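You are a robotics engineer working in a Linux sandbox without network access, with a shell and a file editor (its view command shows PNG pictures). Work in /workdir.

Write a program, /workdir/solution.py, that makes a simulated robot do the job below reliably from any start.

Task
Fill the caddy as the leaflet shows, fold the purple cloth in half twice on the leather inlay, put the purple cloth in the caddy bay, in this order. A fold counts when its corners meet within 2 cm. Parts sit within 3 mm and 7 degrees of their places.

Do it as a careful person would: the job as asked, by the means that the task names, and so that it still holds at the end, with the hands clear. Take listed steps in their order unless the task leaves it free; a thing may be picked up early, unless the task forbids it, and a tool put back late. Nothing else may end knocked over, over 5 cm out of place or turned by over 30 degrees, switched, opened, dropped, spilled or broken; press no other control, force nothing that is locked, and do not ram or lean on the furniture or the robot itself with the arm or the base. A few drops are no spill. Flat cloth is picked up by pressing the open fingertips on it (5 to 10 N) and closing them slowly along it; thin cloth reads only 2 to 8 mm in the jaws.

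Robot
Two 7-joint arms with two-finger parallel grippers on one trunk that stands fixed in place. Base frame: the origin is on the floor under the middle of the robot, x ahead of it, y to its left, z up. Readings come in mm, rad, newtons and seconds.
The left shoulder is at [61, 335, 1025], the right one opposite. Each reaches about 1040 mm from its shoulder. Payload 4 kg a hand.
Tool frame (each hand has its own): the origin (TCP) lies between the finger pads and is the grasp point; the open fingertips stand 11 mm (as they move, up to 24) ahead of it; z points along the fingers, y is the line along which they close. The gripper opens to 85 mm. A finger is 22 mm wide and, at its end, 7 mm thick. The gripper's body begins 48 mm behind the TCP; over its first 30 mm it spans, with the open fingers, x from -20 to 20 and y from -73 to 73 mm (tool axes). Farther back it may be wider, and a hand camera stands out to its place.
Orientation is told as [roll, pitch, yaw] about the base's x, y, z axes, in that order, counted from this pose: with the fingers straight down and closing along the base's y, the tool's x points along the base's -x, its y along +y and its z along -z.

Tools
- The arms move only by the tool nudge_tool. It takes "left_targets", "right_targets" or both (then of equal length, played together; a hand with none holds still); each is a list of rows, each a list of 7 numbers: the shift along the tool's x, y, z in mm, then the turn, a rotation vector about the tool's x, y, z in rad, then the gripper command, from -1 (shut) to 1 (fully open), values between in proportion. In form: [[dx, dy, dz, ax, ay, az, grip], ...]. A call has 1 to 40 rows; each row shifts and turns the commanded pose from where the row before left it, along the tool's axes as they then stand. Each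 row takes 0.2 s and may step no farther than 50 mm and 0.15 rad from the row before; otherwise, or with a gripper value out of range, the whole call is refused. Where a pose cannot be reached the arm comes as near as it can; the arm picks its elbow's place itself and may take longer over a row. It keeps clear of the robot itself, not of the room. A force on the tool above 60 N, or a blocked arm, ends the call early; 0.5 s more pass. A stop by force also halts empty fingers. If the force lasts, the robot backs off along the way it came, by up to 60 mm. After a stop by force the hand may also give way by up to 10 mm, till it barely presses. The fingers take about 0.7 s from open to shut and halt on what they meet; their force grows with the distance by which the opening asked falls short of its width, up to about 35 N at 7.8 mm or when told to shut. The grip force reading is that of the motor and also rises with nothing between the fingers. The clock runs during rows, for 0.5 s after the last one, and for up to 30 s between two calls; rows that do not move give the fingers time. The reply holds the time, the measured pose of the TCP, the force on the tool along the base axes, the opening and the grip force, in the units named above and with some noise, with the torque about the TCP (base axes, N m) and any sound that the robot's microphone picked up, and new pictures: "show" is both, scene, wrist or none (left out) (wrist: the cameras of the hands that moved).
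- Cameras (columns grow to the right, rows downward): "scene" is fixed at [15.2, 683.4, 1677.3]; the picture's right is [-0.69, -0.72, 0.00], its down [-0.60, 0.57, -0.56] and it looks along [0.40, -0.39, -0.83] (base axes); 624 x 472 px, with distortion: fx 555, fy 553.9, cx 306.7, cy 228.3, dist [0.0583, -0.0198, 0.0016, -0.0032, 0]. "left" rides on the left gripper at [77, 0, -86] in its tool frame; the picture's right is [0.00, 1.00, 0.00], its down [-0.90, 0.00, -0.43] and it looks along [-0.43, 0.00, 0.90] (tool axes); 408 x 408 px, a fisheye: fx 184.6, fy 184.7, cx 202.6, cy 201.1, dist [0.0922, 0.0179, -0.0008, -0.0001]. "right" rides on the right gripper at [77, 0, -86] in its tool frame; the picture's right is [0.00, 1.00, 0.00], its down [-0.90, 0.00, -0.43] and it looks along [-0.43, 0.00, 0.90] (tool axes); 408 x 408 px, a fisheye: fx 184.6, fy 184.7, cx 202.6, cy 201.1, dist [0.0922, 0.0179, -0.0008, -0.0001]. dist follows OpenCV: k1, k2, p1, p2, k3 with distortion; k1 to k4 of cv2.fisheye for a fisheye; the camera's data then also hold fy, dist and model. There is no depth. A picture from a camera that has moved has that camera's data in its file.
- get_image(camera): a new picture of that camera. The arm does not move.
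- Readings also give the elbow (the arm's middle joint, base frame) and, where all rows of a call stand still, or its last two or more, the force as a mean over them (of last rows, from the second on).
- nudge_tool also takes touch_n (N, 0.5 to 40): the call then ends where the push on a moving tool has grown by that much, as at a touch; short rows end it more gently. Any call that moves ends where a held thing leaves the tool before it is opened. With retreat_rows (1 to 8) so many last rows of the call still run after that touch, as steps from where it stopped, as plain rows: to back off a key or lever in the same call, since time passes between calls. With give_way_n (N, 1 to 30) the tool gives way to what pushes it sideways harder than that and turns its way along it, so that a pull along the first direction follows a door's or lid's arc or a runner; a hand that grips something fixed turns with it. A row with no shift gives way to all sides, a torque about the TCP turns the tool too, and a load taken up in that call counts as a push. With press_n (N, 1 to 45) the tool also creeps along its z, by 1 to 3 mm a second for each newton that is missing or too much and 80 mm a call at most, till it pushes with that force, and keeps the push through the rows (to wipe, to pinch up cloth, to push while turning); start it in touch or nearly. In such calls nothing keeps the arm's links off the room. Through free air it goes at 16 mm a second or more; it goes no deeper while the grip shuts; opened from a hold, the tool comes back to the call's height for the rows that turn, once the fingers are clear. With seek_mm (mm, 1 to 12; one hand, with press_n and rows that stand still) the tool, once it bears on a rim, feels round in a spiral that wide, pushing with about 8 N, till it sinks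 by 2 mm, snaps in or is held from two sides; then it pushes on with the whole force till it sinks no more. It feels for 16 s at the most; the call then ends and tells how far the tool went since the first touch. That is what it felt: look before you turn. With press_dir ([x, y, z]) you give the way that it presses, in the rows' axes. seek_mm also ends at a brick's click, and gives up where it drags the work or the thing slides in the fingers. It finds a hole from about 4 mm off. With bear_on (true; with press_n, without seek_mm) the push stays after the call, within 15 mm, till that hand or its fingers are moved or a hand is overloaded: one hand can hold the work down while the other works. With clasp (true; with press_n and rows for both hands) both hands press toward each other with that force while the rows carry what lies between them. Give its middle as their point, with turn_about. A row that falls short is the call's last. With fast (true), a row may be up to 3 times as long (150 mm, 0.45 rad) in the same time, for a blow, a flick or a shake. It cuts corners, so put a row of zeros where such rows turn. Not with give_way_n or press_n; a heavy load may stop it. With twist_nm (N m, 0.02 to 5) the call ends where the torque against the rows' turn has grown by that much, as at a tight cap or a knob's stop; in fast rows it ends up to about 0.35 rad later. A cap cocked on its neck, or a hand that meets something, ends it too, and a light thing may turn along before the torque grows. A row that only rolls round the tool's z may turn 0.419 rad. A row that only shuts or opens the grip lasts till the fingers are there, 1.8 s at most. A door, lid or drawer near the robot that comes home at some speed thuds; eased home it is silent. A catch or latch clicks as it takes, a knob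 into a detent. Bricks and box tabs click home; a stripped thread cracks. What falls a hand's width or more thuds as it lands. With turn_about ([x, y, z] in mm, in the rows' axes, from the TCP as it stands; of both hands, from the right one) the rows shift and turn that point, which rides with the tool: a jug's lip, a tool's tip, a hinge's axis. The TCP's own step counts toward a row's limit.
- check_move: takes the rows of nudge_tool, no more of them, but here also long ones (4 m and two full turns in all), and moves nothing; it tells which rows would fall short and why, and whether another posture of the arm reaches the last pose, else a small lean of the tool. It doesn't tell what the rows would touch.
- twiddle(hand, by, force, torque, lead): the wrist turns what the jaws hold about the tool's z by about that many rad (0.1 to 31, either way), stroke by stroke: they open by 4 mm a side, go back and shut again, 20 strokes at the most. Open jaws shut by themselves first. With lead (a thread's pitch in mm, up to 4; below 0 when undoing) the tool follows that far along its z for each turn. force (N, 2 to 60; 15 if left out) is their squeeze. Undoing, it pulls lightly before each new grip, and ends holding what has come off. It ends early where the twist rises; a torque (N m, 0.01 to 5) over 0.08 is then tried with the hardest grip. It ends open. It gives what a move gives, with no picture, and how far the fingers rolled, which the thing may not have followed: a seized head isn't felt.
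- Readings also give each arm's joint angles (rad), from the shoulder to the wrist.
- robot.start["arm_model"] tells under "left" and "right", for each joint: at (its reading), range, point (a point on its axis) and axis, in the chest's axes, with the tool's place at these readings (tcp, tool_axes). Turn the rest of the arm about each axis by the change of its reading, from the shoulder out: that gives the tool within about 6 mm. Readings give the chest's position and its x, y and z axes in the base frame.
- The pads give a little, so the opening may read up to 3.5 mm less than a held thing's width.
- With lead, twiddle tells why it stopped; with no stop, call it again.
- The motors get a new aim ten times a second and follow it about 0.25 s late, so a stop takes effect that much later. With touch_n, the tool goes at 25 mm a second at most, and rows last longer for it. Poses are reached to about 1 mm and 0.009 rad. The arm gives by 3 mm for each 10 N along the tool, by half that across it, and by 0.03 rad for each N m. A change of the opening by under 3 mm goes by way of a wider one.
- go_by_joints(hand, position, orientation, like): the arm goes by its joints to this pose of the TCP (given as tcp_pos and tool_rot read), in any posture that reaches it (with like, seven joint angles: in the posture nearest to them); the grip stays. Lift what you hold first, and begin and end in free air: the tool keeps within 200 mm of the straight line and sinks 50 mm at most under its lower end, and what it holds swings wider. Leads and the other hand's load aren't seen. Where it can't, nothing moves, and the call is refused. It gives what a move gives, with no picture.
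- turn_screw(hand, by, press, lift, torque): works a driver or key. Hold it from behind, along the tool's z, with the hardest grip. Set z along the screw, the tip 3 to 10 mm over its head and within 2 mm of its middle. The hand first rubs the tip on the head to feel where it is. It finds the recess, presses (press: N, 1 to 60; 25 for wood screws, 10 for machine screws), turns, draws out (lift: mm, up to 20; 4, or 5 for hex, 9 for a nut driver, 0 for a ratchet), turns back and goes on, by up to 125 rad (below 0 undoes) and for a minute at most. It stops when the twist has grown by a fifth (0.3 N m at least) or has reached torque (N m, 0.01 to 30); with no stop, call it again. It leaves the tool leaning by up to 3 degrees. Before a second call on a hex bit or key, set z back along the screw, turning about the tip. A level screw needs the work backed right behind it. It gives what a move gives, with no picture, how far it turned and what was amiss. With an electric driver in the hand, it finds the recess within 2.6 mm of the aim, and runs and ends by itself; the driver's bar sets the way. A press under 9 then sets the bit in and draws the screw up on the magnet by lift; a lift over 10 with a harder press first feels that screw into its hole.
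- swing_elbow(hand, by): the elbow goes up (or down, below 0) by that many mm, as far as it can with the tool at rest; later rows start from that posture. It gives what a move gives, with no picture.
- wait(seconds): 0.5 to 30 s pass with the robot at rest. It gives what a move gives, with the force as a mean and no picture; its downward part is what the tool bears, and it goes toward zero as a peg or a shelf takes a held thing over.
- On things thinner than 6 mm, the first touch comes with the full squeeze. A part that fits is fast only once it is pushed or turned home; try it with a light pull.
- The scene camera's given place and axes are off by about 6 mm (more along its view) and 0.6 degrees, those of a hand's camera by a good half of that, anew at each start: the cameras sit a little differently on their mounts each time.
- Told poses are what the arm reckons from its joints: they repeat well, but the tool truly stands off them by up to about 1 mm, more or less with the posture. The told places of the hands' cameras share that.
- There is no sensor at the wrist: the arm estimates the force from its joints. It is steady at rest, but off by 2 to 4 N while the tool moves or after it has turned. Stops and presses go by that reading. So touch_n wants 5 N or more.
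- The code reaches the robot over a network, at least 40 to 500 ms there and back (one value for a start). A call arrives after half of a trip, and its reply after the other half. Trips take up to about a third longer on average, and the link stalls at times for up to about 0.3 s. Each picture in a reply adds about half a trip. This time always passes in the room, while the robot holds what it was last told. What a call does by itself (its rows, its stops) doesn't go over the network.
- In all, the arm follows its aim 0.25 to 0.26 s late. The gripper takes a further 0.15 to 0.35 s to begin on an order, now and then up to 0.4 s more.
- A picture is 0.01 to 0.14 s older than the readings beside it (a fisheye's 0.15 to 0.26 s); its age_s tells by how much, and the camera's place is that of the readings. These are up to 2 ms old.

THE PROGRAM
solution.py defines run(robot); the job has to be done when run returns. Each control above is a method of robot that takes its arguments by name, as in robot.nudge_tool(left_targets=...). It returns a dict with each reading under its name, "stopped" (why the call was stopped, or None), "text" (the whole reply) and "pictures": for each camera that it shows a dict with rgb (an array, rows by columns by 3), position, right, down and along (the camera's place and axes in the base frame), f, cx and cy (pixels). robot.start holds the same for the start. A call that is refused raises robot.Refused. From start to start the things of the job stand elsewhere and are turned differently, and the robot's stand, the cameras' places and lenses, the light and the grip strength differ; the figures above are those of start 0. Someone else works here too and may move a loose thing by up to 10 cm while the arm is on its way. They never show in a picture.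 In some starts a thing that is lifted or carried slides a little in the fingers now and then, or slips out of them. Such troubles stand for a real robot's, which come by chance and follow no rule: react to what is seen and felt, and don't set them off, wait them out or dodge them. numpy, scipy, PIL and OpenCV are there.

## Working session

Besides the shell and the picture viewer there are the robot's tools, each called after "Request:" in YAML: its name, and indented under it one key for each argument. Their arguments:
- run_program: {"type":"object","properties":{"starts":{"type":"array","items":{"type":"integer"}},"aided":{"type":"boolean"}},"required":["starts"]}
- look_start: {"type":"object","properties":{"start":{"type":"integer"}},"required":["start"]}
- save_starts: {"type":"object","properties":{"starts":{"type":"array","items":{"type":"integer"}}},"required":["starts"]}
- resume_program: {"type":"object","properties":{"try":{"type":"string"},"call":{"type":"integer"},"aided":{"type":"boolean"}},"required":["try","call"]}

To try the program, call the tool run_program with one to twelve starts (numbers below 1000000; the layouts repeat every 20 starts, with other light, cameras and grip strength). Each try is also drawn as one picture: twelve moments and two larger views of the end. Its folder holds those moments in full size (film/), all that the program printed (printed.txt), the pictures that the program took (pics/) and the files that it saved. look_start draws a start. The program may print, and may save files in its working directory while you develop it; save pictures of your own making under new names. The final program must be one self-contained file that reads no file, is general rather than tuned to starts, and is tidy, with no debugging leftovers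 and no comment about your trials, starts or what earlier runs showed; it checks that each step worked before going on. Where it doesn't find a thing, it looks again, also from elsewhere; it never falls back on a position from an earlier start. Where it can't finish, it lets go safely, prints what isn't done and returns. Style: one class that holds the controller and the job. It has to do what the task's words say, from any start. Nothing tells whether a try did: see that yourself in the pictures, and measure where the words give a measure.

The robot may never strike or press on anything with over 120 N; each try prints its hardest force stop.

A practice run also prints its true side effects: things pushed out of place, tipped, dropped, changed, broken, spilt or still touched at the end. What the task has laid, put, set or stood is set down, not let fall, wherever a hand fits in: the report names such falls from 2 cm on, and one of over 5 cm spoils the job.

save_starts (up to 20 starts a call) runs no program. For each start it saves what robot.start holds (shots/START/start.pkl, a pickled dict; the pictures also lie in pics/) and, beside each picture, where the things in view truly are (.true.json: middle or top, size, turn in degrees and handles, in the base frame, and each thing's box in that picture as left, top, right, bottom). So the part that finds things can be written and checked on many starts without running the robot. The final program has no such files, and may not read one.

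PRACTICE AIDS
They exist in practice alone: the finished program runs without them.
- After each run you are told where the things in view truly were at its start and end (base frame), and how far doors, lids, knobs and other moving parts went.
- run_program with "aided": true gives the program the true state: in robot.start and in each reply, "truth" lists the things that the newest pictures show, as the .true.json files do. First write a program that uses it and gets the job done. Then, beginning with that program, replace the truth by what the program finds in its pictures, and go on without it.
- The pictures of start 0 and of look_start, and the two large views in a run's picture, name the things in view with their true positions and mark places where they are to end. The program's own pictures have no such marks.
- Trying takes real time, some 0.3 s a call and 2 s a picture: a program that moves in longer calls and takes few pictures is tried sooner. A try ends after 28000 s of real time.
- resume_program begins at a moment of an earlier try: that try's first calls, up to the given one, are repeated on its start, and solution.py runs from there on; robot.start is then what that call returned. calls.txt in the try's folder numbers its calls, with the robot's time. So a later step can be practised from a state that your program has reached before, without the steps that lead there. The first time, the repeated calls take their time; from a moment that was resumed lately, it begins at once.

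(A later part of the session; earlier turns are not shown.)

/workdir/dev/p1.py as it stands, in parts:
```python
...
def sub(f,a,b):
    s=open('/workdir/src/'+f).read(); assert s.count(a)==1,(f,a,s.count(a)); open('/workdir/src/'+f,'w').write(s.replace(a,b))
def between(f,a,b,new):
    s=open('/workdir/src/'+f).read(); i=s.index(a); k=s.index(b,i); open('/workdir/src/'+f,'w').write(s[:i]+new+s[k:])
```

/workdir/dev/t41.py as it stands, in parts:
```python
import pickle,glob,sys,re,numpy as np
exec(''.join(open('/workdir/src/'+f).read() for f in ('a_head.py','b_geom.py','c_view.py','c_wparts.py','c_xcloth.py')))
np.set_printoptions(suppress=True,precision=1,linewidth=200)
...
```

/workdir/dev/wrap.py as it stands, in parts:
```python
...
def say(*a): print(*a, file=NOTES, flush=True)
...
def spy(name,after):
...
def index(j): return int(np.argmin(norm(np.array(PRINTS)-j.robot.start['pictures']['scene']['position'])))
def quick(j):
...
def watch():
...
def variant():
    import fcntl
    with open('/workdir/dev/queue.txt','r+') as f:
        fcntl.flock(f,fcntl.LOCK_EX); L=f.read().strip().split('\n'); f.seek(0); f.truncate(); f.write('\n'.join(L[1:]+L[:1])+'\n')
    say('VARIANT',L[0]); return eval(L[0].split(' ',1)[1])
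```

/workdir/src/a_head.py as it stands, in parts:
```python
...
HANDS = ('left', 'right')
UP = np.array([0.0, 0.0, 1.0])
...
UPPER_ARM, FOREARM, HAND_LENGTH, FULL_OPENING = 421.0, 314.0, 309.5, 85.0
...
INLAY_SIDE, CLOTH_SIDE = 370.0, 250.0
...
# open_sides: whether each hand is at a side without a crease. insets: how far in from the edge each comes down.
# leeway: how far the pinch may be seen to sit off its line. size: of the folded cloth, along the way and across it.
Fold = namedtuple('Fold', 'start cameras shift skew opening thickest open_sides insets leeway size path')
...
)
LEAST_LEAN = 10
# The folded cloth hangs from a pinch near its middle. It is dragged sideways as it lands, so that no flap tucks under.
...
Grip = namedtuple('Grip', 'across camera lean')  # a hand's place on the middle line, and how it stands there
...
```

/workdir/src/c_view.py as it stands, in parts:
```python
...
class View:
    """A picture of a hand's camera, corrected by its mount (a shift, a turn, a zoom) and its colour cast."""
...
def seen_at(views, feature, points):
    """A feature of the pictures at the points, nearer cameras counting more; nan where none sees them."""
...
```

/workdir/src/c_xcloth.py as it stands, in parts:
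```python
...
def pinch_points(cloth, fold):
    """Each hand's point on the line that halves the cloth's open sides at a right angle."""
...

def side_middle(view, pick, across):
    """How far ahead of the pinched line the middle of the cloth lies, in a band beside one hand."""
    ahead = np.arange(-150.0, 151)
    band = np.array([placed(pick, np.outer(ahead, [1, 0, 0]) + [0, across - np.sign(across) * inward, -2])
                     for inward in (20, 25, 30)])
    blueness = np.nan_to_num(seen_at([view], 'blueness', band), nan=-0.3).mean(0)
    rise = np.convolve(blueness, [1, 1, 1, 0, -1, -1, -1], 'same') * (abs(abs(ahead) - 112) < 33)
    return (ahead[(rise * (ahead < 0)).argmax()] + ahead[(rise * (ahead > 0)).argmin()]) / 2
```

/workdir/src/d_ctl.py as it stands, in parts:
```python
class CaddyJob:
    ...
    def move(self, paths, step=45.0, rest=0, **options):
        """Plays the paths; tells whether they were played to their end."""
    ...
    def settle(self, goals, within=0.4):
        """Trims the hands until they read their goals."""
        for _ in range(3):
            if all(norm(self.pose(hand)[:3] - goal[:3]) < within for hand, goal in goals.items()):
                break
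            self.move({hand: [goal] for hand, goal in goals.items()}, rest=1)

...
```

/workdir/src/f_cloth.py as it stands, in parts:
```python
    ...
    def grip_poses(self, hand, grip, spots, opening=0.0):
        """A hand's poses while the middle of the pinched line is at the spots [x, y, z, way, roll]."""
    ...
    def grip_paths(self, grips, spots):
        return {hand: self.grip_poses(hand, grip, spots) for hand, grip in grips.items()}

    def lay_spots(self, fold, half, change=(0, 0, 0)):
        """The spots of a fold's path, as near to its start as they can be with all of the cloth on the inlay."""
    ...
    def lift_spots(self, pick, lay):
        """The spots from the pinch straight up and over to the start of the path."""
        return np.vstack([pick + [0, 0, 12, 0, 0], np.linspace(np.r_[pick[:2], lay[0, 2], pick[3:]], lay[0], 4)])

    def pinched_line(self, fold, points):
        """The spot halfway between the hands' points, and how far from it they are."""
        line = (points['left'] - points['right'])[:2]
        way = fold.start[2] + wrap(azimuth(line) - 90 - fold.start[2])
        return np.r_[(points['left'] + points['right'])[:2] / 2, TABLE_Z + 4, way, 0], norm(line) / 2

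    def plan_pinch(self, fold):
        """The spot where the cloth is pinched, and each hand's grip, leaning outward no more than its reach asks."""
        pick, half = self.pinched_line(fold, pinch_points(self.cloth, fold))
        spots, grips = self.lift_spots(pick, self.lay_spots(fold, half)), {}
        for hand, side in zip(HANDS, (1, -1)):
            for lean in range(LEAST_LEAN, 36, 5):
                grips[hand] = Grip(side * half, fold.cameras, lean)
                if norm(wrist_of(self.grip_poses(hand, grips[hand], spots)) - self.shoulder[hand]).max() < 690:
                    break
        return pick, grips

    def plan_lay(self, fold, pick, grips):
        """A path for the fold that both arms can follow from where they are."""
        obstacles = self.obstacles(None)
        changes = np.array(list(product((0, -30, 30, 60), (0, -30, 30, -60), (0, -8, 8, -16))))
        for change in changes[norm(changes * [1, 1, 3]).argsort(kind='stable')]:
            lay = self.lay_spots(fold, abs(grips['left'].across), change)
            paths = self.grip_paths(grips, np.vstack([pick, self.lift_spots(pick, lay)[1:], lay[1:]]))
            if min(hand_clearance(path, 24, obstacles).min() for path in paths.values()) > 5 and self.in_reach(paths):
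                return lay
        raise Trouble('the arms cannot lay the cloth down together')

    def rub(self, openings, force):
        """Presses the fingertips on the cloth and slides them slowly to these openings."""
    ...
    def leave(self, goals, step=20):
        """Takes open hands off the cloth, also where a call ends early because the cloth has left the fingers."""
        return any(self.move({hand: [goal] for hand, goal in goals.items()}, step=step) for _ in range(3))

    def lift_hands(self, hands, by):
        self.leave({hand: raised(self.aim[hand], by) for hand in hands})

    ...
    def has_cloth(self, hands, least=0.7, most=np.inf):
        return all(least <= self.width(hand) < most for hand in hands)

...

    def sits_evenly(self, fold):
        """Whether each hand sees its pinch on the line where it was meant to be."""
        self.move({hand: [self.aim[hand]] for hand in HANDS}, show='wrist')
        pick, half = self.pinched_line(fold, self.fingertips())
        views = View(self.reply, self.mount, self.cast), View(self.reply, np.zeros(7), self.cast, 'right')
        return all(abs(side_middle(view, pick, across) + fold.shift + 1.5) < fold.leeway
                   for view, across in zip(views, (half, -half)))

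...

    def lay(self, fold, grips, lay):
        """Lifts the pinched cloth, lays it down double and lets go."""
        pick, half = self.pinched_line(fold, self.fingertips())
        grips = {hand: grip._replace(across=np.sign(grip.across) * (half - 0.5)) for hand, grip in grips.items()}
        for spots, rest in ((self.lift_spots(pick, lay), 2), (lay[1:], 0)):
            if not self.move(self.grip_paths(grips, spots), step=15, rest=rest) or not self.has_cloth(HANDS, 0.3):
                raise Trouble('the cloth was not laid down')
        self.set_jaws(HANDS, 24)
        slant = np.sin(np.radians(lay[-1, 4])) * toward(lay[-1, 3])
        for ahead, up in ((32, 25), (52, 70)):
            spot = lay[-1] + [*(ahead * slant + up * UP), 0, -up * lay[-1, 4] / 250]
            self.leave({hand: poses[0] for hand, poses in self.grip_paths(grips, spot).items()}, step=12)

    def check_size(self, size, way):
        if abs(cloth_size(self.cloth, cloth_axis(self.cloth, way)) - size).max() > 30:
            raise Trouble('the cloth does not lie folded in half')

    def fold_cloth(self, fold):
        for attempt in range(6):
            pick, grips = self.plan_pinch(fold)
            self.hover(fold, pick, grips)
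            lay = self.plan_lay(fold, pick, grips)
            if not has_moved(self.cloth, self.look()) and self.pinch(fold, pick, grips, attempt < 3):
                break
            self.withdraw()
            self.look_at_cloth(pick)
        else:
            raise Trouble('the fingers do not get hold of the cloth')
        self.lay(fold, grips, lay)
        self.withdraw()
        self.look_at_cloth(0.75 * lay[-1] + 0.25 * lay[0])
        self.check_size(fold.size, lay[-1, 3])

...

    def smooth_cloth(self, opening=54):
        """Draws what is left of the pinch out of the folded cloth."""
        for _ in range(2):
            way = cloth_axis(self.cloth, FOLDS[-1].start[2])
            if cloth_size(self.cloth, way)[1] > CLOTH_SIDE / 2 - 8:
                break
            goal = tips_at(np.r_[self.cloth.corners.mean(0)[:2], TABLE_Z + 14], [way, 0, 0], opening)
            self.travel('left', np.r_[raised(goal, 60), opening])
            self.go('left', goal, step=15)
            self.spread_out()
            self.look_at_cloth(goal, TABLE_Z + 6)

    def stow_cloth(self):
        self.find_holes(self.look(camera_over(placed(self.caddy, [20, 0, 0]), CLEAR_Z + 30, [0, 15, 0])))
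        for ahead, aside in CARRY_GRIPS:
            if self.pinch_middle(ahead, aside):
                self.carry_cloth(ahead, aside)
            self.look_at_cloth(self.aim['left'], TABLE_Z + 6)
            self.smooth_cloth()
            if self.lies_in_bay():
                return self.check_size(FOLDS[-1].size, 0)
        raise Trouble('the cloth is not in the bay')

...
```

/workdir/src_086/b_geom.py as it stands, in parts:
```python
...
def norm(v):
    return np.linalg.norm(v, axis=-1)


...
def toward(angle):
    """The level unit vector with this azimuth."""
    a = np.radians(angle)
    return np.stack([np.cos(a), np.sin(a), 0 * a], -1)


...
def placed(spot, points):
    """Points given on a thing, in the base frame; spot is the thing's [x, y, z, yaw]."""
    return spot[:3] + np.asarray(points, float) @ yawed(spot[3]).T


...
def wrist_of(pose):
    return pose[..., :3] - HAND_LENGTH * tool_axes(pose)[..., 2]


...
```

```bash
cd /workdir && cp -r src src_093 && cat > /tmp/e.py <<'E'
exec(open('/workdir/dev/p1.py').read())
between('f_cloth.py','    def smooth_cloth','    def stow_cloth','')
sub('f_cloth.py','            self.smooth_cloth()\n','')
between('f_cloth.py','    def plan_pinch','    def plan_lay','''    def plan_grips(self, fold, half, spots):
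        """Each hand's grip for the spots, leaning outward no more than its reach asks."""
        grips = {}
        for hand, side in zip(HANDS, (1, -1)):
            for lean in range(LEAST_LEAN, 36, 5):
                grips[hand] = Grip(side * half, fold.cameras, lean)
                if norm(wrist_of(self.grip_poses(hand, grips[hand], spots)) - self.shoulder[hand]).max() < 690:
                    break
        return grips

    def plan_pinch(self, fold):
        """The spot where the cloth is pinched, and each hand's grip."""
        pick, half = self.pinched_line(fold, pinch_points(self.cloth, fold))
        return pick, self.plan_grips(fold, half, self.lift_spots(pick, self.lay_spots(fold, half)))

''')
between('f_cloth.py','    def sits_evenly','    def lay(self','''    def cloth_ends(self, pick, grips):
        """For each hand, how far the cloth is seen to reach behind the spot and ahead of it."""
        self.move({hand: [self.aim[hand]] for hand in HANDS}, show='wrist')
        views = View(self.reply, self.mount, self.cast), View(self.reply, np.zeros(7), self.cast, 'right')
        return np.array([side_ends(view, pick, grips[hand].across) for view, hand in zip(views, HANDS)])

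    def pinch(self, fold, pick, grips, strict):
        """Pinches the cloth with both hands; tells whether it sits well in both, and else lets go of it."""
        goals = {hand: self.grip_poses(hand, grip, pick, fold.opening)[0] for hand, grip in grips.items()}
        self.move({hand: [goal] for hand, goal in goals.items()}, step=15, rest=1)
        self.settle(goals)
        before = self.cloth_ends(pick, grips) if strict and fold.single else None
        self.rub(dict.fromkeys(HANDS, 0), 9)
        if self.has_cloth(HANDS, most=fold.thickest if strict else 14):
            if before is None or is_one_ridge(before - self.cloth_ends(pick, grips), fold):
                return True
        self.rub(dict.fromkeys(HANDS, min(fold.opening + 10, FULL_OPENING)), 4)
        self.lift_hands(HANDS, 50)
        if fold.single:
            self.draw_flat(fold, pick, grips['left'].across - 15)
        return False

    def draw_flat(self, fold, pick, half):
        """Drags the cloth a little by one half, toward where there is room, which draws the ridges out of it."""
        way = toward(pick[3]) * (1 if pick[0] < self.inlay[0] - 15 else -1)
        spots = pick + np.array([[*(ahead * way + up * UP), 0, 0] for ahead, up in ((70, 35), (70, 0), (120, 0))])
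        paths = self.grip_paths(self.plan_grips(fold, half, spots), spots)
        self.move({hand: [np.r_[path[0], 0]] for hand, path in paths.items()}, step=25, rest=2)
        self.move({hand: [path[1]] for hand, path in paths.items()}, step=15)
        self.move({hand: path[[1, 1, 1, 1, 1, 2]] for hand, path in paths.items()}, step=6, press_n=6)
        self.lift_hands(HANDS, 50)

''')
between('f_cloth.py','        slant = np.sin','    def check_size','''        for ahead, up, roll in fold.way_out:
            spot = lay[-1] + [*(ahead * toward(lay[-1, 3]) + up * UP), 0, roll]
            self.leave({hand: poses[0] for hand, poses in self.grip_paths(grips, spot).items()}, step=12)

''')
sub('f_cloth.py','attempt < 3','attempt < 5')
sub('f_cloth.py','for attempt in range(6)','for attempt in range(7)')
s=open('/workdir/src/c_xcloth.py').read(); s=s[:s.index('def side_middle')]+'''def side_ends(view, pick, across):
    """How far the cloth reaches behind the pinched line and ahead of it, in a band beside one hand."""
    ahead = np.arange(-150.0, 151)
    band = np.array([placed(pick, np.outer(ahead, [1, 0, 0]) + [0, across - np.sign(across) * inward, -2])
                     for inward in (20, 25, 30)])
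    blueness = np.nan_to_num(seen_at([view], 'blueness', band), nan=-0.3).mean(0)
    rise = np.convolve(blueness, [1, 1, 1, 0, -1, -1, -1], 'same') * (abs(abs(ahead) - 105) < 40)
    return -ahead[(rise * (ahead < 0)).argmax()], ahead[(rise * (ahead > 0)).argmin()]


def is_one_ridge(drawn, fold):
    """Whether at each hand both ends of the cloth were drawn in alike, and no farther than the fingers went."""
    return (drawn.sum(1) < fold.opening).all() and (np.ptp(drawn, axis=1) < 15).all()
'''
open('/workdir/src/c_xcloth.py','w').write(s)
between('a_head.py','# leeway: how far','LEAST_LEAN =','''# single: whether the cloth lies in one layer. size: of the folded cloth, along the way and across it.
# way_out: how the open fingers leave, from the path's end.
Fold = namedtuple('Fold', 'start cameras shift skew opening thickest open_sides insets single size path way_out')
FOLDS = (
    Fold((340, 200, 0), -1, -3.2, -0.6, 44, 5.5, (1, 1), (10, 12), True, (CLOTH_SIDE / 2, CLOTH_SIDE),
         ((0, 125, 0), (0, 122, 0), (10, 115, 0), (60, 92, 0), (100, 65, 0), (135, 32, 0), (160, 12, 0), (170, 5, 0)),
         ((0, 25, 0), (0, 70, 0))),
    Fold((445, 290, -95), 1, 1, -1.3, 80, 14, (0, 1), (12, 13), False, (CLOTH_SIDE / 2, CLOTH_SIDE / 2),
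         ((0, 111, 15), (0, 101, 15), (16, 89, 20), (58, 74, 35), (95, 52, 50), (120, 26, 50), (140, 11, 50),
          (153, 5, 50)), ((25, 25, -5), (40, 70, -14))),
)
''')
E
python /tmp/e.py && cat > dev/m31.py <<'E'
def main(j):
    global FOLDS,LANDING,CARRY_GRIPS,is_one_ridge
    forced,comb,diag,ahead=variant(); left=[forced]; old=is_one_ridge
    def is_one_ridge(d,f):
        o=old(d,f); say('    drawn',d.astype(int).tolist(),o); left[0]-=1
        return o and left[0]<0
    if comb is not None: FOLDS=(FOLDS[0]._replace(way_out=((0,comb,0),(36,comb,0),(40,70,0))),FOLDS[1])
    LANDING=((-diag+diag/3,-58,125),(-diag+diag/3,-58,85),(-diag+diag/3,-54,62),(diag/3,4,18),(diag/3,0,11))
    CARRY_GRIPS=tuple((ahead,b) for a,b in CARRY_GRIPS)
    spy('look_at_cloth',lambda j,o,*a:say('    top',int(T['purple cloth']['top_z']-740),T['purple cloth']['lies_open']))
    watch(); quick(j); j.fold_cloth(FOLDS[0]); j.fold_cloth(FOLDS[1]); j.stow_cloth()
E
cat > dev/queue.txt <<'E'
0 0,3,24,10
1 2,None,24,10
2 0,6,0,-10
3 2,3,24,-10
4 0,0,24,10
5 2,6,24,10
6 0,3,0,-10
7 2,None,24,-10
8 0,6,36,10
9 2,0,36,10
10 0,3,12,-25
11 2,3,12,-25
E
./mk.sh m31
```

```text
(no output)
```

Request:
run_program:
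  starts: [600,601,602,603,604,605,606,607,609,610,611,613]
  aided: true

```text
start 600: the program ran to its end; ended at 207 s after 109 calls; force stops 0; side effects: none; picture: runs/094_start600/film.png
truly, at the start (base frame, mm): silver dip jar middle [590.0, 197.0, 766.0], turned -43.0 degrees; polish bottle middle [341.0, 130.0, 780.0], turned 1.0 degrees; rinse bottle middle [510.0, 53.0, 781.0], turned 138.0 degrees; rouge stick middle [397.0, 204.0, 770.0], turned 56.0 degrees; swab tube middle [470.0, -26.0, 776.0], turned 62.0 degrees; wax stick middle [513.0, 116.0, 771.0], turned 102.0 degrees; dusting brush middle [567.0, 41.0, 780.0], turned 160.0 degrees; purple cloth middle [504.0, 230.0, 740.0], its own corners [[379.0, 363.0, 741.0], [370.0, 113.0, 741.0], [622.0, 102.0, 741.0], [630.0, 351.0, 742.0]], 100% lying open; leather inlay top [520.0, 280.0, 740.0], turned -90.0 degrees; caddy bay top [458.0, 570.0, 745.0], turned -90.0 degrees; caddy middle [515.0, 570.0, 754.0], turned -90.0 degrees
truly, at the end (base frame, mm): silver dip jar middle [640.0, 631.0, 770.0], turned -46.0 degrees; polish bottle middle [641.0, 568.0, 785.0], turned -46.0 degrees; rinse bottle middle [525.0, 53.0, 781.0], turned 148.0 degrees; rouge stick middle [581.0, 636.0, 774.0], turned 48.0 degrees; swab tube middle [470.0, -26.0, 776.0], turned 62.0 degrees; wax stick middle [581.0, 544.0, 775.0], turned -150.0 degrees; dusting brush middle [567.0, 41.0, 780.0], turned 160.0 degrees; purple cloth middle [504.0, 230.0, 740.0], its own corners [[379.0, 363.0, 741.0], [370.0, 113.0, 741.0], [622.0, 102.0, 741.0], [630.0, 351.0, 742.0]], 100% lying open; leather inlay top [520.0, 280.0, 740.0], turned -90.0 degrees; caddy bay top [458.0, 570.0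, 745.0], turned -90.0 degrees; grey goods tray middle [515.0, 5.0, 745.0], turned -90.0 degrees; caddy middle [515.0, 570.0, 754.0], turned -90.0 degrees; silver care set leaflet middle [830.0, 221.0, 873.0], turned -91.0 degrees
annot lay the cloth down together')
<run_path>.Trouble: the arms cannot lay the cloth down together

start 601: the program ran to its end; ended at 309 s after 137 calls; force stops 0; side effects: none; picture: runs/094_start601/film.png
truly, at the start (base frame, mm): silver dip jar middle [315.0, 94.0, 765.0], turned -146.0 degrees; polish bottle middle [469.0, 127.0, 781.0], turned 57.0 degrees; rinse bottle middle [457.0, -129.0, 777.0], turned 115.0 degrees; rouge stick middle [281.0, -82.0, 773.0], turned -134.0 degrees; swab tube middle [557.0, -22.0, 776.0], turned 141.0 degrees; wax stick middle [341.0, -49.0, 774.0], turned -45.0 degrees; dusting brush middle [376.0, -237.0, 776.0], turned 149.0 degrees; purple cloth middle [421.0, 229.0, 740.0], its own corners [[294.0, 359.0, 741.0], [289.0, 110.0, 740.0], [542.0, 103.0, 741.0], [546.0, 352.0, 742.0]], 100% lying open; leather inlay top [420.0, 230.0, 740.0], turned -90.0 degrees; caddy bay top [358.0, 520.0, 745.0], turned -90.0 degrees; grey goods tray middle [415.0, -44.0, 745.0], turned -90.0 degrees; caddy middle [415.0, 520.0, 754.0], turned -90.0 degrees; silver care set leaflet middle [764.0, 306.0, 873.0], turned -85.0 degrees
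truly, at the end (base frame, mm): silver dip jar middle [539.0, 580.0, 770.0], turned -151.0 degrees; polish bottle middle [540.0, 517.0, 785.0], turned -1.0 degrees; rinse bottle middle [457.0, -129.0, 777.0], turned 115.0 degrees; rouge stick middle [281.0, -82.0, 773.0], turned -134.0 degrees; swab tube middle [557.0, -22.0, 776.0], turned 141.0 degrees; wax stick middle [341.0, -49.0, 774.0], turned -45.0 degrees; dusting brush middle [376.0, -237.0, 776.0], turned 149.0 degrees; purple cloth middle [360.0, 514.0, 751.0], its own corners [[289.0, 564.0, 747.0], [326.0, 574.0, 746.0], [303.0, 577.0, 746.0], [300.0, 577.0, 746.0]], 27% lying open; leather inlay top [420.0, 230.0, 740.0], turned -90.0 degrees; caddy bay top [358.0, 520.0, 745.0], turned -90.0 degrees; caddy middle [415.0, 520.0, 754.0], turned -90.0 degrees

start 602: the program ran to its end; ended at 351 s after 161 calls; force stops 0; side effects: none; picture: runs/094_start602/film.png
truly, at the start (base frame, mm): silver dip jar middle [406.0, -4.0, 766.0], turned -179.0 degrees; polish bottle middle [634.0, -130.0, 784.0], turned 123.0 degrees; rinse bottle middle [362.0, -277.0, 777.0], turned 143.0 degrees; rouge stick middle [363.0, -182.0, 773.0], turned -162.0 degrees; swab tube middle [667.0, 5.0, 772.0], turned -151.0 degrees; wax stick middle [500.0, -293.0, 770.0], turned -147.0 degrees; dusting brush middle [396.0, -104.0, 780.0], turned 11.0 degrees; purple cloth middle [503.0, 76.0, 740.0], its own corners [[376.0, 207.0, 741.0], [369.0, -42.0, 741.0], [622.0, -51.0, 741.0], [628.0, 198.0, 742.0]], 100% lying open; leather inlay top [520.0, 130.0, 740.0], turned -90.0 degrees; caddy bay top [458.0, 420.0, 745.0], turned -90.0 degrees; grey goods tray middle [498.0, -147.0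, 745.0], turned -91.0 degrees; caddy middle [515.0, 420.0, 754.0], turned -90.0 degrees; silver care set leaflet middle [831.0, 213.0, 873.0], turned -83.0 degrees
truly, at the end (base frame, mm): silver dip jar middle [639.0, 480.0, 770.0], turned 173.0 degrees; polish bottle middle [634.0, -130.0, 784.0], turned 123.0 degrees; rinse bottle middle [362.0, -277.0, 777.0], turned 143.0 degrees; rouge stick middle [363.0, -182.0, 773.0], turned -162.0 degrees; swab tube middle [580.0, 439.0, 777.0], turned -89.0 degrees; wax stick middle [500.0, -293.0, 770.0], turned -147.0 degrees; dusting brush middle [396.0, -76.0, 757.0], turned -2.0 degrees; purple cloth middle [465.0, 419.0, 751.0], its own corners [[399.0, 478.0, 748.0], [409.0, 472.0, 746.0], [408.0, 472.0, 747.0], [408.0, 480.0, 747.0]], 25% lying open; leather inlay top [520.0, 130.0, 740.0], turned -90.0 degrees; caddy bay top [458.0, 420.0, 745.0], turned -90.0 degrees; caddy middle [515.0, 420.0, 754.0], turned -90.0 degrees

start 603: the program ran to its end; ended at 430 s after 193 calls; force stops 0; side effects: none; picture: runs/094_start603/film.png
truly, at the start (base frame, mm): silver dip jar middle [530.0, -230.0, 765.0], turned -24.0 degrees; polish bottle middle [646.0, 100.0, 780.0], turned -132.0 degrees; rinse bottle middle [759.0, 2.0, 777.0], turned 112.0 degrees; rouge stick middle [450.0, -200.0, 769.0], turned 121.0 degrees; swab tube middle [333.0, 19.0, 772.0], turned 111.0 degrees; wax stick middle [527.0, -58.0, 774.0], turned 104.0 degrees; dusting brush middle [646.0, -16.0, 780.0], turned -81.0 degrees; purple cloth middle [522.0, 228.0, 740.0], its own corners [[394.0, 359.0, 741.0], [389.0, 110.0, 741.0], [642.0, 103.0, 740.0], [646.0, 352.0, 742.0]], 100% lying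 open; leather inlay top [520.0, 230.0, 740.0], turned -90.0 degrees; caddy bay top [459.0, 520.0, 745.0], turned -90.0 degrees; caddy middle [515.0, 520.0, 754.0], turned -90.0 degrees; grey goods tray middle [515.0, -45.0, 745.0], turned -90.0 degrees; silver care set leaflet middle [869.0, 289.0, 873.0], turned -104.0 degrees
truly, at the end (base frame, mm): silver dip jar middle [530.0, -230.0, 765.0], turned -24.0 degrees; polish bottle middle [640.0, 517.0, 785.0], turned -138.0 degrees; rinse bottle middle [759.0, 2.0, 777.0], turned 112.0 degrees; rouge stick middle [450.0, -200.0, 769.0], turned 121.0 degrees; swab tube middle [333.0, 19.0, 772.0], turned 111.0 degrees; wax stick middle [527.0, -58.0, 774.0], turned 104.0 degrees; dusting brush middle [646.0, -16.0, 780.0], turned -81.0 degrees; purple cloth middle [472.0, 196.0, 743.0], its own corners [[400.0, 310.0, 742.0], [440.0, 77.0, 742.0], [416.0, 72.0, 741.0], [404.0, 321.0, 741.0]], 53% lying open; leather inlay top [520.0, 230.0, 740.0], turned -90.0 degrees; caddy bay top [459.0, 520.0, 745.0], turned -90.0 degrees; grey goods tray middle [515.0, -45.0, 745.0], turned -90.0 degrees; grey work board middle [650.0, 230.0, 536.0], turned -90.0 degrees; caddy middle [515.0, 520.0, 754.0], turned -90.0 degrees; silver care set leaflet middle [869.0, 289.0, 873.0], turned -104.0 degrees; jig thumb nut middle [610.0, -5.0, 536.0], turned -90.0 degrees
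annot lay the cloth down together')
<run_path>.Trouble: the arms cannot lay the cloth down together

start 604: the program ran to its end; ended at 488 s after 195 calls; force stops 0; side effects: none; picture: runs/094_start604/film.png
truly, at the start (base frame, mm): silver dip jar middle [395.0, 97.0, 765.0], turned 7.0 degrees; polish bottle middle [562.0, -178.0, 780.0], turned -68.0 degrees; rinse bottle middle [558.0, 99.0, 778.0], turned 170.0 degrees; rouge stick middle [392.0, 12.0, 773.0], turned -128.0 degrees; swab tube middle [639.0, 164.0, 773.0], turned -56.0 degrees; wax stick middle [427.0, -41.0, 774.0], turned -137.0 degrees; dusting brush middle [484.0, 7.0, 780.0], turned -77.0 degrees; purple cloth middle [546.0, 206.0, 740.0], its own corners [[385.0, 292.0, 741.0], [456.0, 53.0, 741.0], [698.0, 122.0, 741.0], [627.0, 361.0, 742.0]], 100% lying open; leather inlay top [520.0, 230.0, 740.0], turned -90.0 degrees; caddy bay top [459.0, 520.0, 745.0], turned -90.0 degrees; grey goods tray middle [492.0, -39.0, 745.0], turned -90.0 degrees; caddy middle [515.0, 520.0, 754.0], turned -90.0 degrees
truly, at the end (base frame, mm): silver dip jar middle [639.0, 580.0, 770.0], turned 4.0 degrees; polish bottle middle [562.0, -178.0, 780.0], turned -68.0 degrees; rinse bottle middle [641.0, 458.0, 782.0], turned 178.0 degrees; rouge stick middle [392.0, 9.0, 773.0], turned -129.0 degrees; swab tube middle [581.0, 538.0, 777.0], turned -33.0 degrees; wax stick middle [427.0, -41.0, 774.0], turned -136.0 degrees; dusting brush middle [567.0, 53.0, 748.0], turned -117.0 degrees; purple cloth middle [461.0, 200.0, 741.0], its own corners [[397.0, 329.0, 742.0], [400.0, 79.0, 741.0], [409.0, 76.0, 741.0], [405.0, 324.0, 741.0]], 53% lying open; leather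 inlay top [520.0, 230.0, 740.0], turned -90.0 degrees; caddy bay top [458.0, 520.0, 745.0], turned -90.0 degrees; grey goods tray middle [492.0, -39.0, 745.0], turned -90.0 degrees; silver care set leaflet middle [839.0, 195.0, 873.0], turned -84.0 degrees; caddy middle [515.0, 520.0, 754.0], turned -90.0 degrees
annot lay the cloth down together')
<run_path>.Trouble: the arms cannot lay the cloth down together

start 605: the program ran to its end; ended at 429 s after 194 calls; force stops 0; side effects: none; picture: runs/094_start605/film.png
truly, at the start (base frame, mm): silver dip jar middle [776.0, -57.0, 765.0], turned -7.0 degrees; polish bottle middle [453.0, -70.0, 784.0], turned -68.0 degrees; rinse bottle middle [548.0, -197.0, 777.0], turned -88.0 degrees; rouge stick middle [370.0, -169.0, 769.0], turned -134.0 degrees; swab tube middle [388.0, -38.0, 772.0], turned -109.0 degrees; wax stick middle [645.0, -82.0, 774.0], turned 52.0 degrees; dusting brush middle [716.0, 122.0, 776.0], turned -76.0 degrees; purple cloth middle [580.0, 127.0, 740.0], its own corners [[445.0, 251.0, 741.0], [454.0, 1.0, 741.0], [706.0, 8.0, 741.0], [697.0, 257.0, 742.0]], 100% lying open; leather inlay top [570.0, 180.0, 740.0], turned -90.0 degrees; caddy bay top [508.0, 470.0, 745.0], turned -90.0 degrees; grey goods tray middle [565.0, -95.0, 745.0], turned -90.0 degrees; caddy middle [565.0, 470.0, 754.0], turned -90.0 degrees
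truly, at the end (base frame, mm): silver dip jar middle [864.0, -55.0, 765.0], turned -38.0 degrees; polish bottle middle [699.0, 86.0, 759.0], turned -1.0 degrees; rinse bottle middle [548.0, -197.0, 777.0], turned -88.0 degrees; rouge stick middle [370.0, -169.0, 769.0], turned -134.0 degrees; swab tube middle [388.0, -38.0, 772.0], turned -109.0 degrees; wax stick middle [755.0, -25.0, 774.0], turned 48.0 degrees; dusting brush middle [631.0, 402.0, 781.0], turned -81.0 degrees; purple cloth middle [502.0, 455.0, 754.0], its own corners [[454.0, 511.0, 752.0], [428.0, 497.0, 754.0], [472.0, 534.0, 746.0], [460.0, 507.0, 749.0]], 26% lying open; leather inlay top [570.0, 180.0, 740.0], turned -90.0 degrees; caddy bay top [508.0, 470.0, 745.0], turned -90.0 degrees; caddy middle [565.0, 470.0, 754.0], turned -90.0 degrees

start 606: the program ran to its end; ended at 429 s after 201 calls; force stops 0; side effects: none; picture: runs/094_start606/film.png
truly, at the start (base frame, mm): silver dip jar middle [429.0, 116.0, 765.0], turned -97.0 degrees; polish bottle middle [512.0, -31.0, 784.0], turned -177.0 degrees; rinse bottle middle [608.0, -1.0, 781.0], turned 150.0 degrees; rouge stick middle [414.0, 27.0, 773.0], turned -170.0 degrees; swab tube middle [375.0, -144.0, 772.0], turned -132.0 degrees; wax stick middle [362.0, -48.0, 774.0], turned 126.0 degrees; dusting brush middle [469.0, 27.0, 780.0], turned 104.0 degrees; purple cloth middle [472.0, 252.0, 740.0], its own corners [[353.0, 390.0, 741.0], [333.0, 142.0, 741.0], [584.0, 118.0, 741.0], [604.0, 367.0, 742.0]], 100% lying open; leather inlay top [470.0, 280.0, 740.0], turned -90.0 degrees; caddy bay top [408.0, 570.0, 745.0], turned -90.0 degrees; caddy middle [465.0, 570.0, 754.0], turned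 -90.0 degrees; grey goods tray middle [465.0, 5.0, 745.0], turned -90.0 degrees
truly, at the end (base frame, mm): silver dip jar middle [590.0, 630.0, 770.0], turned -98.0 degrees; polish bottle middle [512.0, -30.0, 784.0], turned -177.0 degrees; rinse bottle middle [608.0, 0.0, 781.0], turned 150.0 degrees; rouge stick middle [403.0, 90.0, 759.0], turned -170.0 degrees; swab tube middle [375.0, -144.0, 772.0], turned -132.0 degrees; wax stick middle [362.0, -48.0, 774.0], turned 126.0 degrees; dusting brush middle [505.0, 44.0, 753.0], turned 114.0 degrees; purple cloth middle [460.0, 230.0, 742.0], its own corners [[398.0, 358.0, 742.0], [409.0, 112.0, 764.0], [409.0, 113.0, 761.0], [409.0, 357.0, 741.0]], 53% lying open; leather inlay top [470.0, 280.0, 740.0], turned -90.0 degrees; caddy bay top [408.0, 570.0, 745.0], turned -90.0 degrees; grey goods tray middle [465.0, 6.0, 745.0], turned -90.0 degrees; silver care set leaflet middle [803.0, 250.0, 873.0], turned -89.0 degrees; caddy middle [465.0, 570.0, 754.0], turned -90.0 degrees
annot lay the cloth down together')
<run_path>.Trouble: the arms cannot lay the cloth down together

start 607: the program ran to its end; ended at 363 s after 163 calls; force stops 0; side effects: none; picture: runs/094_start607/film.png
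truly, at the start (base frame, mm): silver dip jar middle [546.0, 80.0, 765.0], turned 39.0 degrees; polish bottle middle [414.0, -145.0, 780.0], turned 62.0 degrees; rinse bottle middle [444.0, -1.0, 781.0], turned -11.0 degrees; rouge stick middle [530.0, -162.0, 769.0], turned -5.0 degrees; swab tube middle [344.0, 130.0, 772.0], turned -26.0 degrees; wax stick middle [320.0, -91.0, 770.0], turned -119.0 degrees; dusting brush middle [717.0, 21.0, 776.0], turned 35.0 degrees; purple cloth middle [583.0, 235.0, 740.0], its own corners [[432.0, 339.0, 741.0], [476.0, 93.0, 741.0], [725.0, 135.0, 741.0], [680.0, 380.0, 742.0]], 100% lying open; leather inlay top [520.0, 230.0, 740.0], turned -90.0 degrees; caddy bay top [458.0, 520.0, 745.0], turned -90.0 degrees; caddy middle [515.0, 520.0, 754.0], turned -90.0 degrees; grey goods tray middle [515.0, -45.0, 745.0], turned -90.0 degrees
truly, at the end (base frame, mm): silver dip jar middle [640.0, 580.0, 770.0], turned 45.0 degrees; polish bottle middle [414.0, -145.0, 780.0], turned 62.0 degrees; rinse bottle middle [343.0, 121.0, 756.0], turned 147.0 degrees; rouge stick middle [530.0, -162.0, 769.0], turned -5.0 degrees; swab tube middle [581.0, 538.0, 777.0], turned 1.0 degrees; wax stick middle [320.0, -91.0, 770.0], turned -119.0 degrees; dusting brush middle [717.0, 21.0, 776.0], turned 35.0 degrees; purple cloth middle [460.0, 201.0, 741.0], its own corners [[397.0, 329.0, 742.0], [399.0, 79.0, 742.0], [405.0, 78.0, 741.0], [407.0, 326.0, 741.0]], 53% lying open; leather inlay top [520.0, 230.0, 740.0], turned -90.0 degrees; caddy bay top [458.0, 520.0, 745.0], turned -90.0 degrees; grey goods tray middle [515.0, -44.0, 745.0], turned -90.0 degrees; caddy middle [515.0, 520.0, 754.0], turned -90.0 degrees;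 silver care set leaflet middle [862.0, 253.0, 873.0], turned -91.0 degrees
annot lay the cloth down together')
<run_path>.Trouble: the arms cannot lay the cloth down together

start 609: the program ran to its end; ended at 544 s after 235 calls; force stops 0; side effects: none; picture: runs/094_start609/film.png
truly, at the start (base frame, mm): silver dip jar middle [430.0, 55.0, 766.0], turned -124.0 degrees; polish bottle middle [585.0, 36.0, 780.0], turned -55.0 degrees; rinse bottle middle [410.0, -277.0, 777.0], turned 171.0 degrees; rouge stick middle [334.0, -119.0, 773.0], turned -28.0 degrees; swab tube middle [242.0, -19.0, 772.0], turned -53.0 degrees; wax stick middle [475.0, -51.0, 774.0], turned 131.0 degrees; dusting brush middle [242.0, -161.0, 776.0], turned -127.0 degrees; purple cloth middle [394.0, 142.0, 740.0], its own corners [[275.0, 281.0, 741.0], [255.0, 32.0, 741.0], [506.0, 10.0, 741.0], [526.0, 258.0, 742.0]], 100% lying open; leather inlay top [420.0, 180.0, 740.0], turned -90.0 degrees; caddy bay top [358.0, 470.0, 745.0], turned -90.0 degrees; grey goods tray middle [415.0, -95.0, 745.0], turned -90.0 degrees; caddy middle [415.0, 470.0, 754.0], turned -90.0 degrees; silver care set leaflet middle [738.0, 164.0, 873.0], turned -87.0 degrees
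truly, at the end (base frame, mm): silver dip jar middle [540.0, 529.0, 770.0], turned -125.0 degrees; polish bottle middle [541.0, 467.0, 785.0], turned -130.0 degrees; rinse bottle middle [410.0, -277.0, 777.0], turned 171.0 degrees; rouge stick middle [334.0, -119.0, 773.0], turned -28.0 degrees; swab tube middle [480.0, 489.0, 777.0], turned -30.0 degrees; wax stick middle [475.0, -51.0, 774.0], turned 131.0 degrees; dusting brush middle [242.0, -161.0, 776.0], turned -127.0 degrees; purple cloth middle [357.0, 466.0, 752.0], its own corners [[294.0, 520.0, 748.0], [297.0, 507.0, 746.0], [307.0, 520.0, 746.0], [303.0, 526.0, 746.0]], 24% lying open; leather inlay top [420.0, 180.0, 740.0], turned -90.0 degrees; caddy bay top [358.0, 470.0, 745.0], turned -90.0 degrees; caddy middle [415.0, 470.0, 754.0], turned -90.0 degrees

start 610: the program ran to its end; ended at 530 s after 226 calls; force stops 0; side effects: none; picture: runs/094_start610/film.png
truly, at the start (base frame, mm): silver dip jar middle [321.0, -196.0, 765.0], turned 103.0 degrees; polish bottle middle [481.0, 4.0, 781.0], turned -25.0 degrees; rinse bottle middle [420.0, -127.0, 781.0], turned -12.0 degrees; rouge stick middle [607.0, 27.0, 770.0], turned 55.0 degrees; swab tube middle [591.0, -105.0, 776.0], turned 128.0 degrees; wax stick middle [678.0, -5.0, 770.0], turned 111.0 degrees; dusting brush middle [503.0, -149.0, 780.0], turned 77.0 degrees; purple cloth middle [580.0, 118.0, 740.0], its own corners [[426.0, 217.0, 741.0], [477.0, -27.0, 741.0], [725.0, 22.0, 741.0], [674.0, 266.0, 742.0]], 100% lying open; leather inlay top [520.0, 130.0, 740.0], turned -90.0 degrees; caddy bay top [459.0, 420.0, 745.0], turned -90.0 degrees; grey goods tray middle [515.0, -145.0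, 745.0], turned -90.0 degrees; caddy middle [515.0, 420.0, 754.0], turned -90.0 degrees
truly, at the end (base frame, mm): silver dip jar middle [321.0, -196.0, 765.0], turned 103.0 degrees; polish bottle middle [642.0, 416.0, 785.0], turned -29.0 degrees; rinse bottle middle [467.0, -146.0, 760.0], turned 124.0 degrees; rouge stick middle [581.0, 485.0, 774.0], turned 58.0 degrees; swab tube middle [591.0, -105.0, 776.0], turned 127.0 degrees; wax stick middle [581.0, 393.0, 775.0], turned 162.0 degrees; dusting brush middle [506.0, -150.0, 780.0], turned 78.0 degrees; purple cloth middle [461.0, 409.0, 750.0], its own corners [[396.0, 467.0, 748.0], [410.0, 468.0, 746.0], [419.0, 473.0, 747.0], [405.0, 472.0, 746.0]], 26% lying open; leather inlay top [520.0, 130.0, 740.0], turned -90.0 degrees; caddy bay top [459.0, 420.0, 745.0], turned -90.0 degrees; caddy middle [515.0, 420.0, 754.0], turned -90.0 degrees

start 611: the program ran to its end; ended at 286 s after 135 calls; force stops 0; side effects: none; picture: runs/094_start611/film.png
truly, at the start (base frame, mm): silver dip jar middle [406.0, -244.0, 765.0], turned 44.0 degrees; polish bottle middle [510.0, -1.0, 781.0], turned 64.0 degrees; rinse bottle middle [758.0, -111.0, 777.0], turned 111.0 degrees; rouge stick middle [654.0, 27.0, 769.0], turned 37.0 degrees; swab tube middle [457.0, -152.0, 776.0], turned -178.0 degrees; wax stick middle [318.0, -88.0, 770.0], turned 23.0 degrees; dusting brush middle [612.0, -152.0, 780.0], turned -75.0 degrees; purple cloth middle [494.0, 92.0, 740.0], its own corners [[373.0, 228.0, 741.0], [357.0, -21.0, 741.0], [609.0, -39.0, 741.0], [624.0, 209.0, 742.0]], 100% lying open; leather inlay top [520.0, 130.0, 740.0], turned -90.0 degrees; caddy bay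 top [458.0, 420.0, 745.0], turned -90.0 degrees; grey goods tray middle [515.0, -145.0, 745.0], turned -90.0 degrees; caddy middle [515.0, 420.0, 754.0], turned -90.0 degrees
truly, at the end (base frame, mm): silver dip jar middle [406.0, -244.0, 765.0], turned 44.0 degrees; polish bottle middle [641.0, 417.0, 785.0], turned 63.0 degrees; rinse bottle middle [758.0, -111.0, 777.0], turned 111.0 degrees; rouge stick middle [581.0, 486.0, 774.0], turned 36.0 degrees; swab tube middle [463.0, -157.0, 756.0], turned 172.0 degrees; wax stick middle [318.0, -88.0, 770.0], turned 23.0 degrees; dusting brush middle [612.0, -155.0, 780.0], turned -74.0 degrees; purple cloth middle [442.0, 421.0, 754.0], its own corners [[400.0, 485.0, 753.0], [382.0, 462.0, 746.0], [398.0, 482.0, 746.0], [391.0, 483.0, 746.0]], 23% lying open; leather inlay top [520.0, 130.0, 740.0], turned -90.0 degrees; caddy bay top [458.0, 420.0, 745.0], turned -90.0 degrees; caddy middle [515.0, 420.0, 754.0], turned -90.0 degrees

start 613: the program ran to its end; ended at 372 s after 160 calls; force stops 0; side effects: none; picture: runs/094_start613/film.png
truly, at the start (base frame, mm): silver dip jar middle [680.0, -125.0, 769.0], turned -64.0 degrees; polish bottle middle [631.0, 55.0, 781.0], turned 125.0 degrees; rinse bottle middle [483.0, -107.0, 781.0], turned -26.0 degrees; rouge stick middle [540.0, 14.0, 770.0], turned -177.0 degrees; swab tube middle [478.0, -269.0, 772.0], turned -116.0 degrees; wax stick middle [524.0, -43.0, 770.0], turned -87.0 degrees; dusting brush middle [588.0, -163.0, 780.0], turned 57.0 degrees; purple cloth middle [572.0, 128.0, 740.0], its own corners [[444.0, 259.0, 741.0], [439.0, 10.0, 741.0], [692.0, 3.0, 741.0], [696.0, 252.0, 742.0]], 100%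 lying open; leather inlay top [570.0, 130.0, 740.0], turned -90.0 degrees; caddy bay top [509.0, 420.0, 745.0], turned -90.0 degrees; grey goods tray middle [565.0, -145.0, 745.0], turned -90.0 degrees; caddy middle [565.0, 420.0, 754.0], turned -90.0 degrees
truly, at the end (base frame, mm): silver dip jar middle [679.0, -114.0, 769.0], turned -66.0 degrees; polish bottle middle [691.0, 417.0, 785.0], turned 128.0 degrees; rinse bottle middle [466.0, 42.0, 756.0], turned -45.0 degrees; rouge stick middle [630.0, 487.0, 774.0], turned 127.0 degrees; swab tube middle [478.0, -269.0, 772.0], turned -116.0 degrees; wax stick middle [631.0, 393.0, 775.0], turned -102.0 degrees; dusting brush middle [593.0, -120.0, 753.0], turned -10.0 degrees; purple cloth middle [505.0, 409.0, 753.0], its own corners [[464.0, 479.0, 749.0], [457.0, 467.0, 746.0], [471.0, 478.0, 746.0], [459.0, 471.0, 746.0]], 23% lying open; leather inlay top [570.0, 130.0, 740.0], turned -90.0 degrees; caddy bay top [509.0, 420.0, 745.0], turned -90.0 degrees; caddy middle [565.0, 420.0, 754.0], turned -90.0 degrees
```

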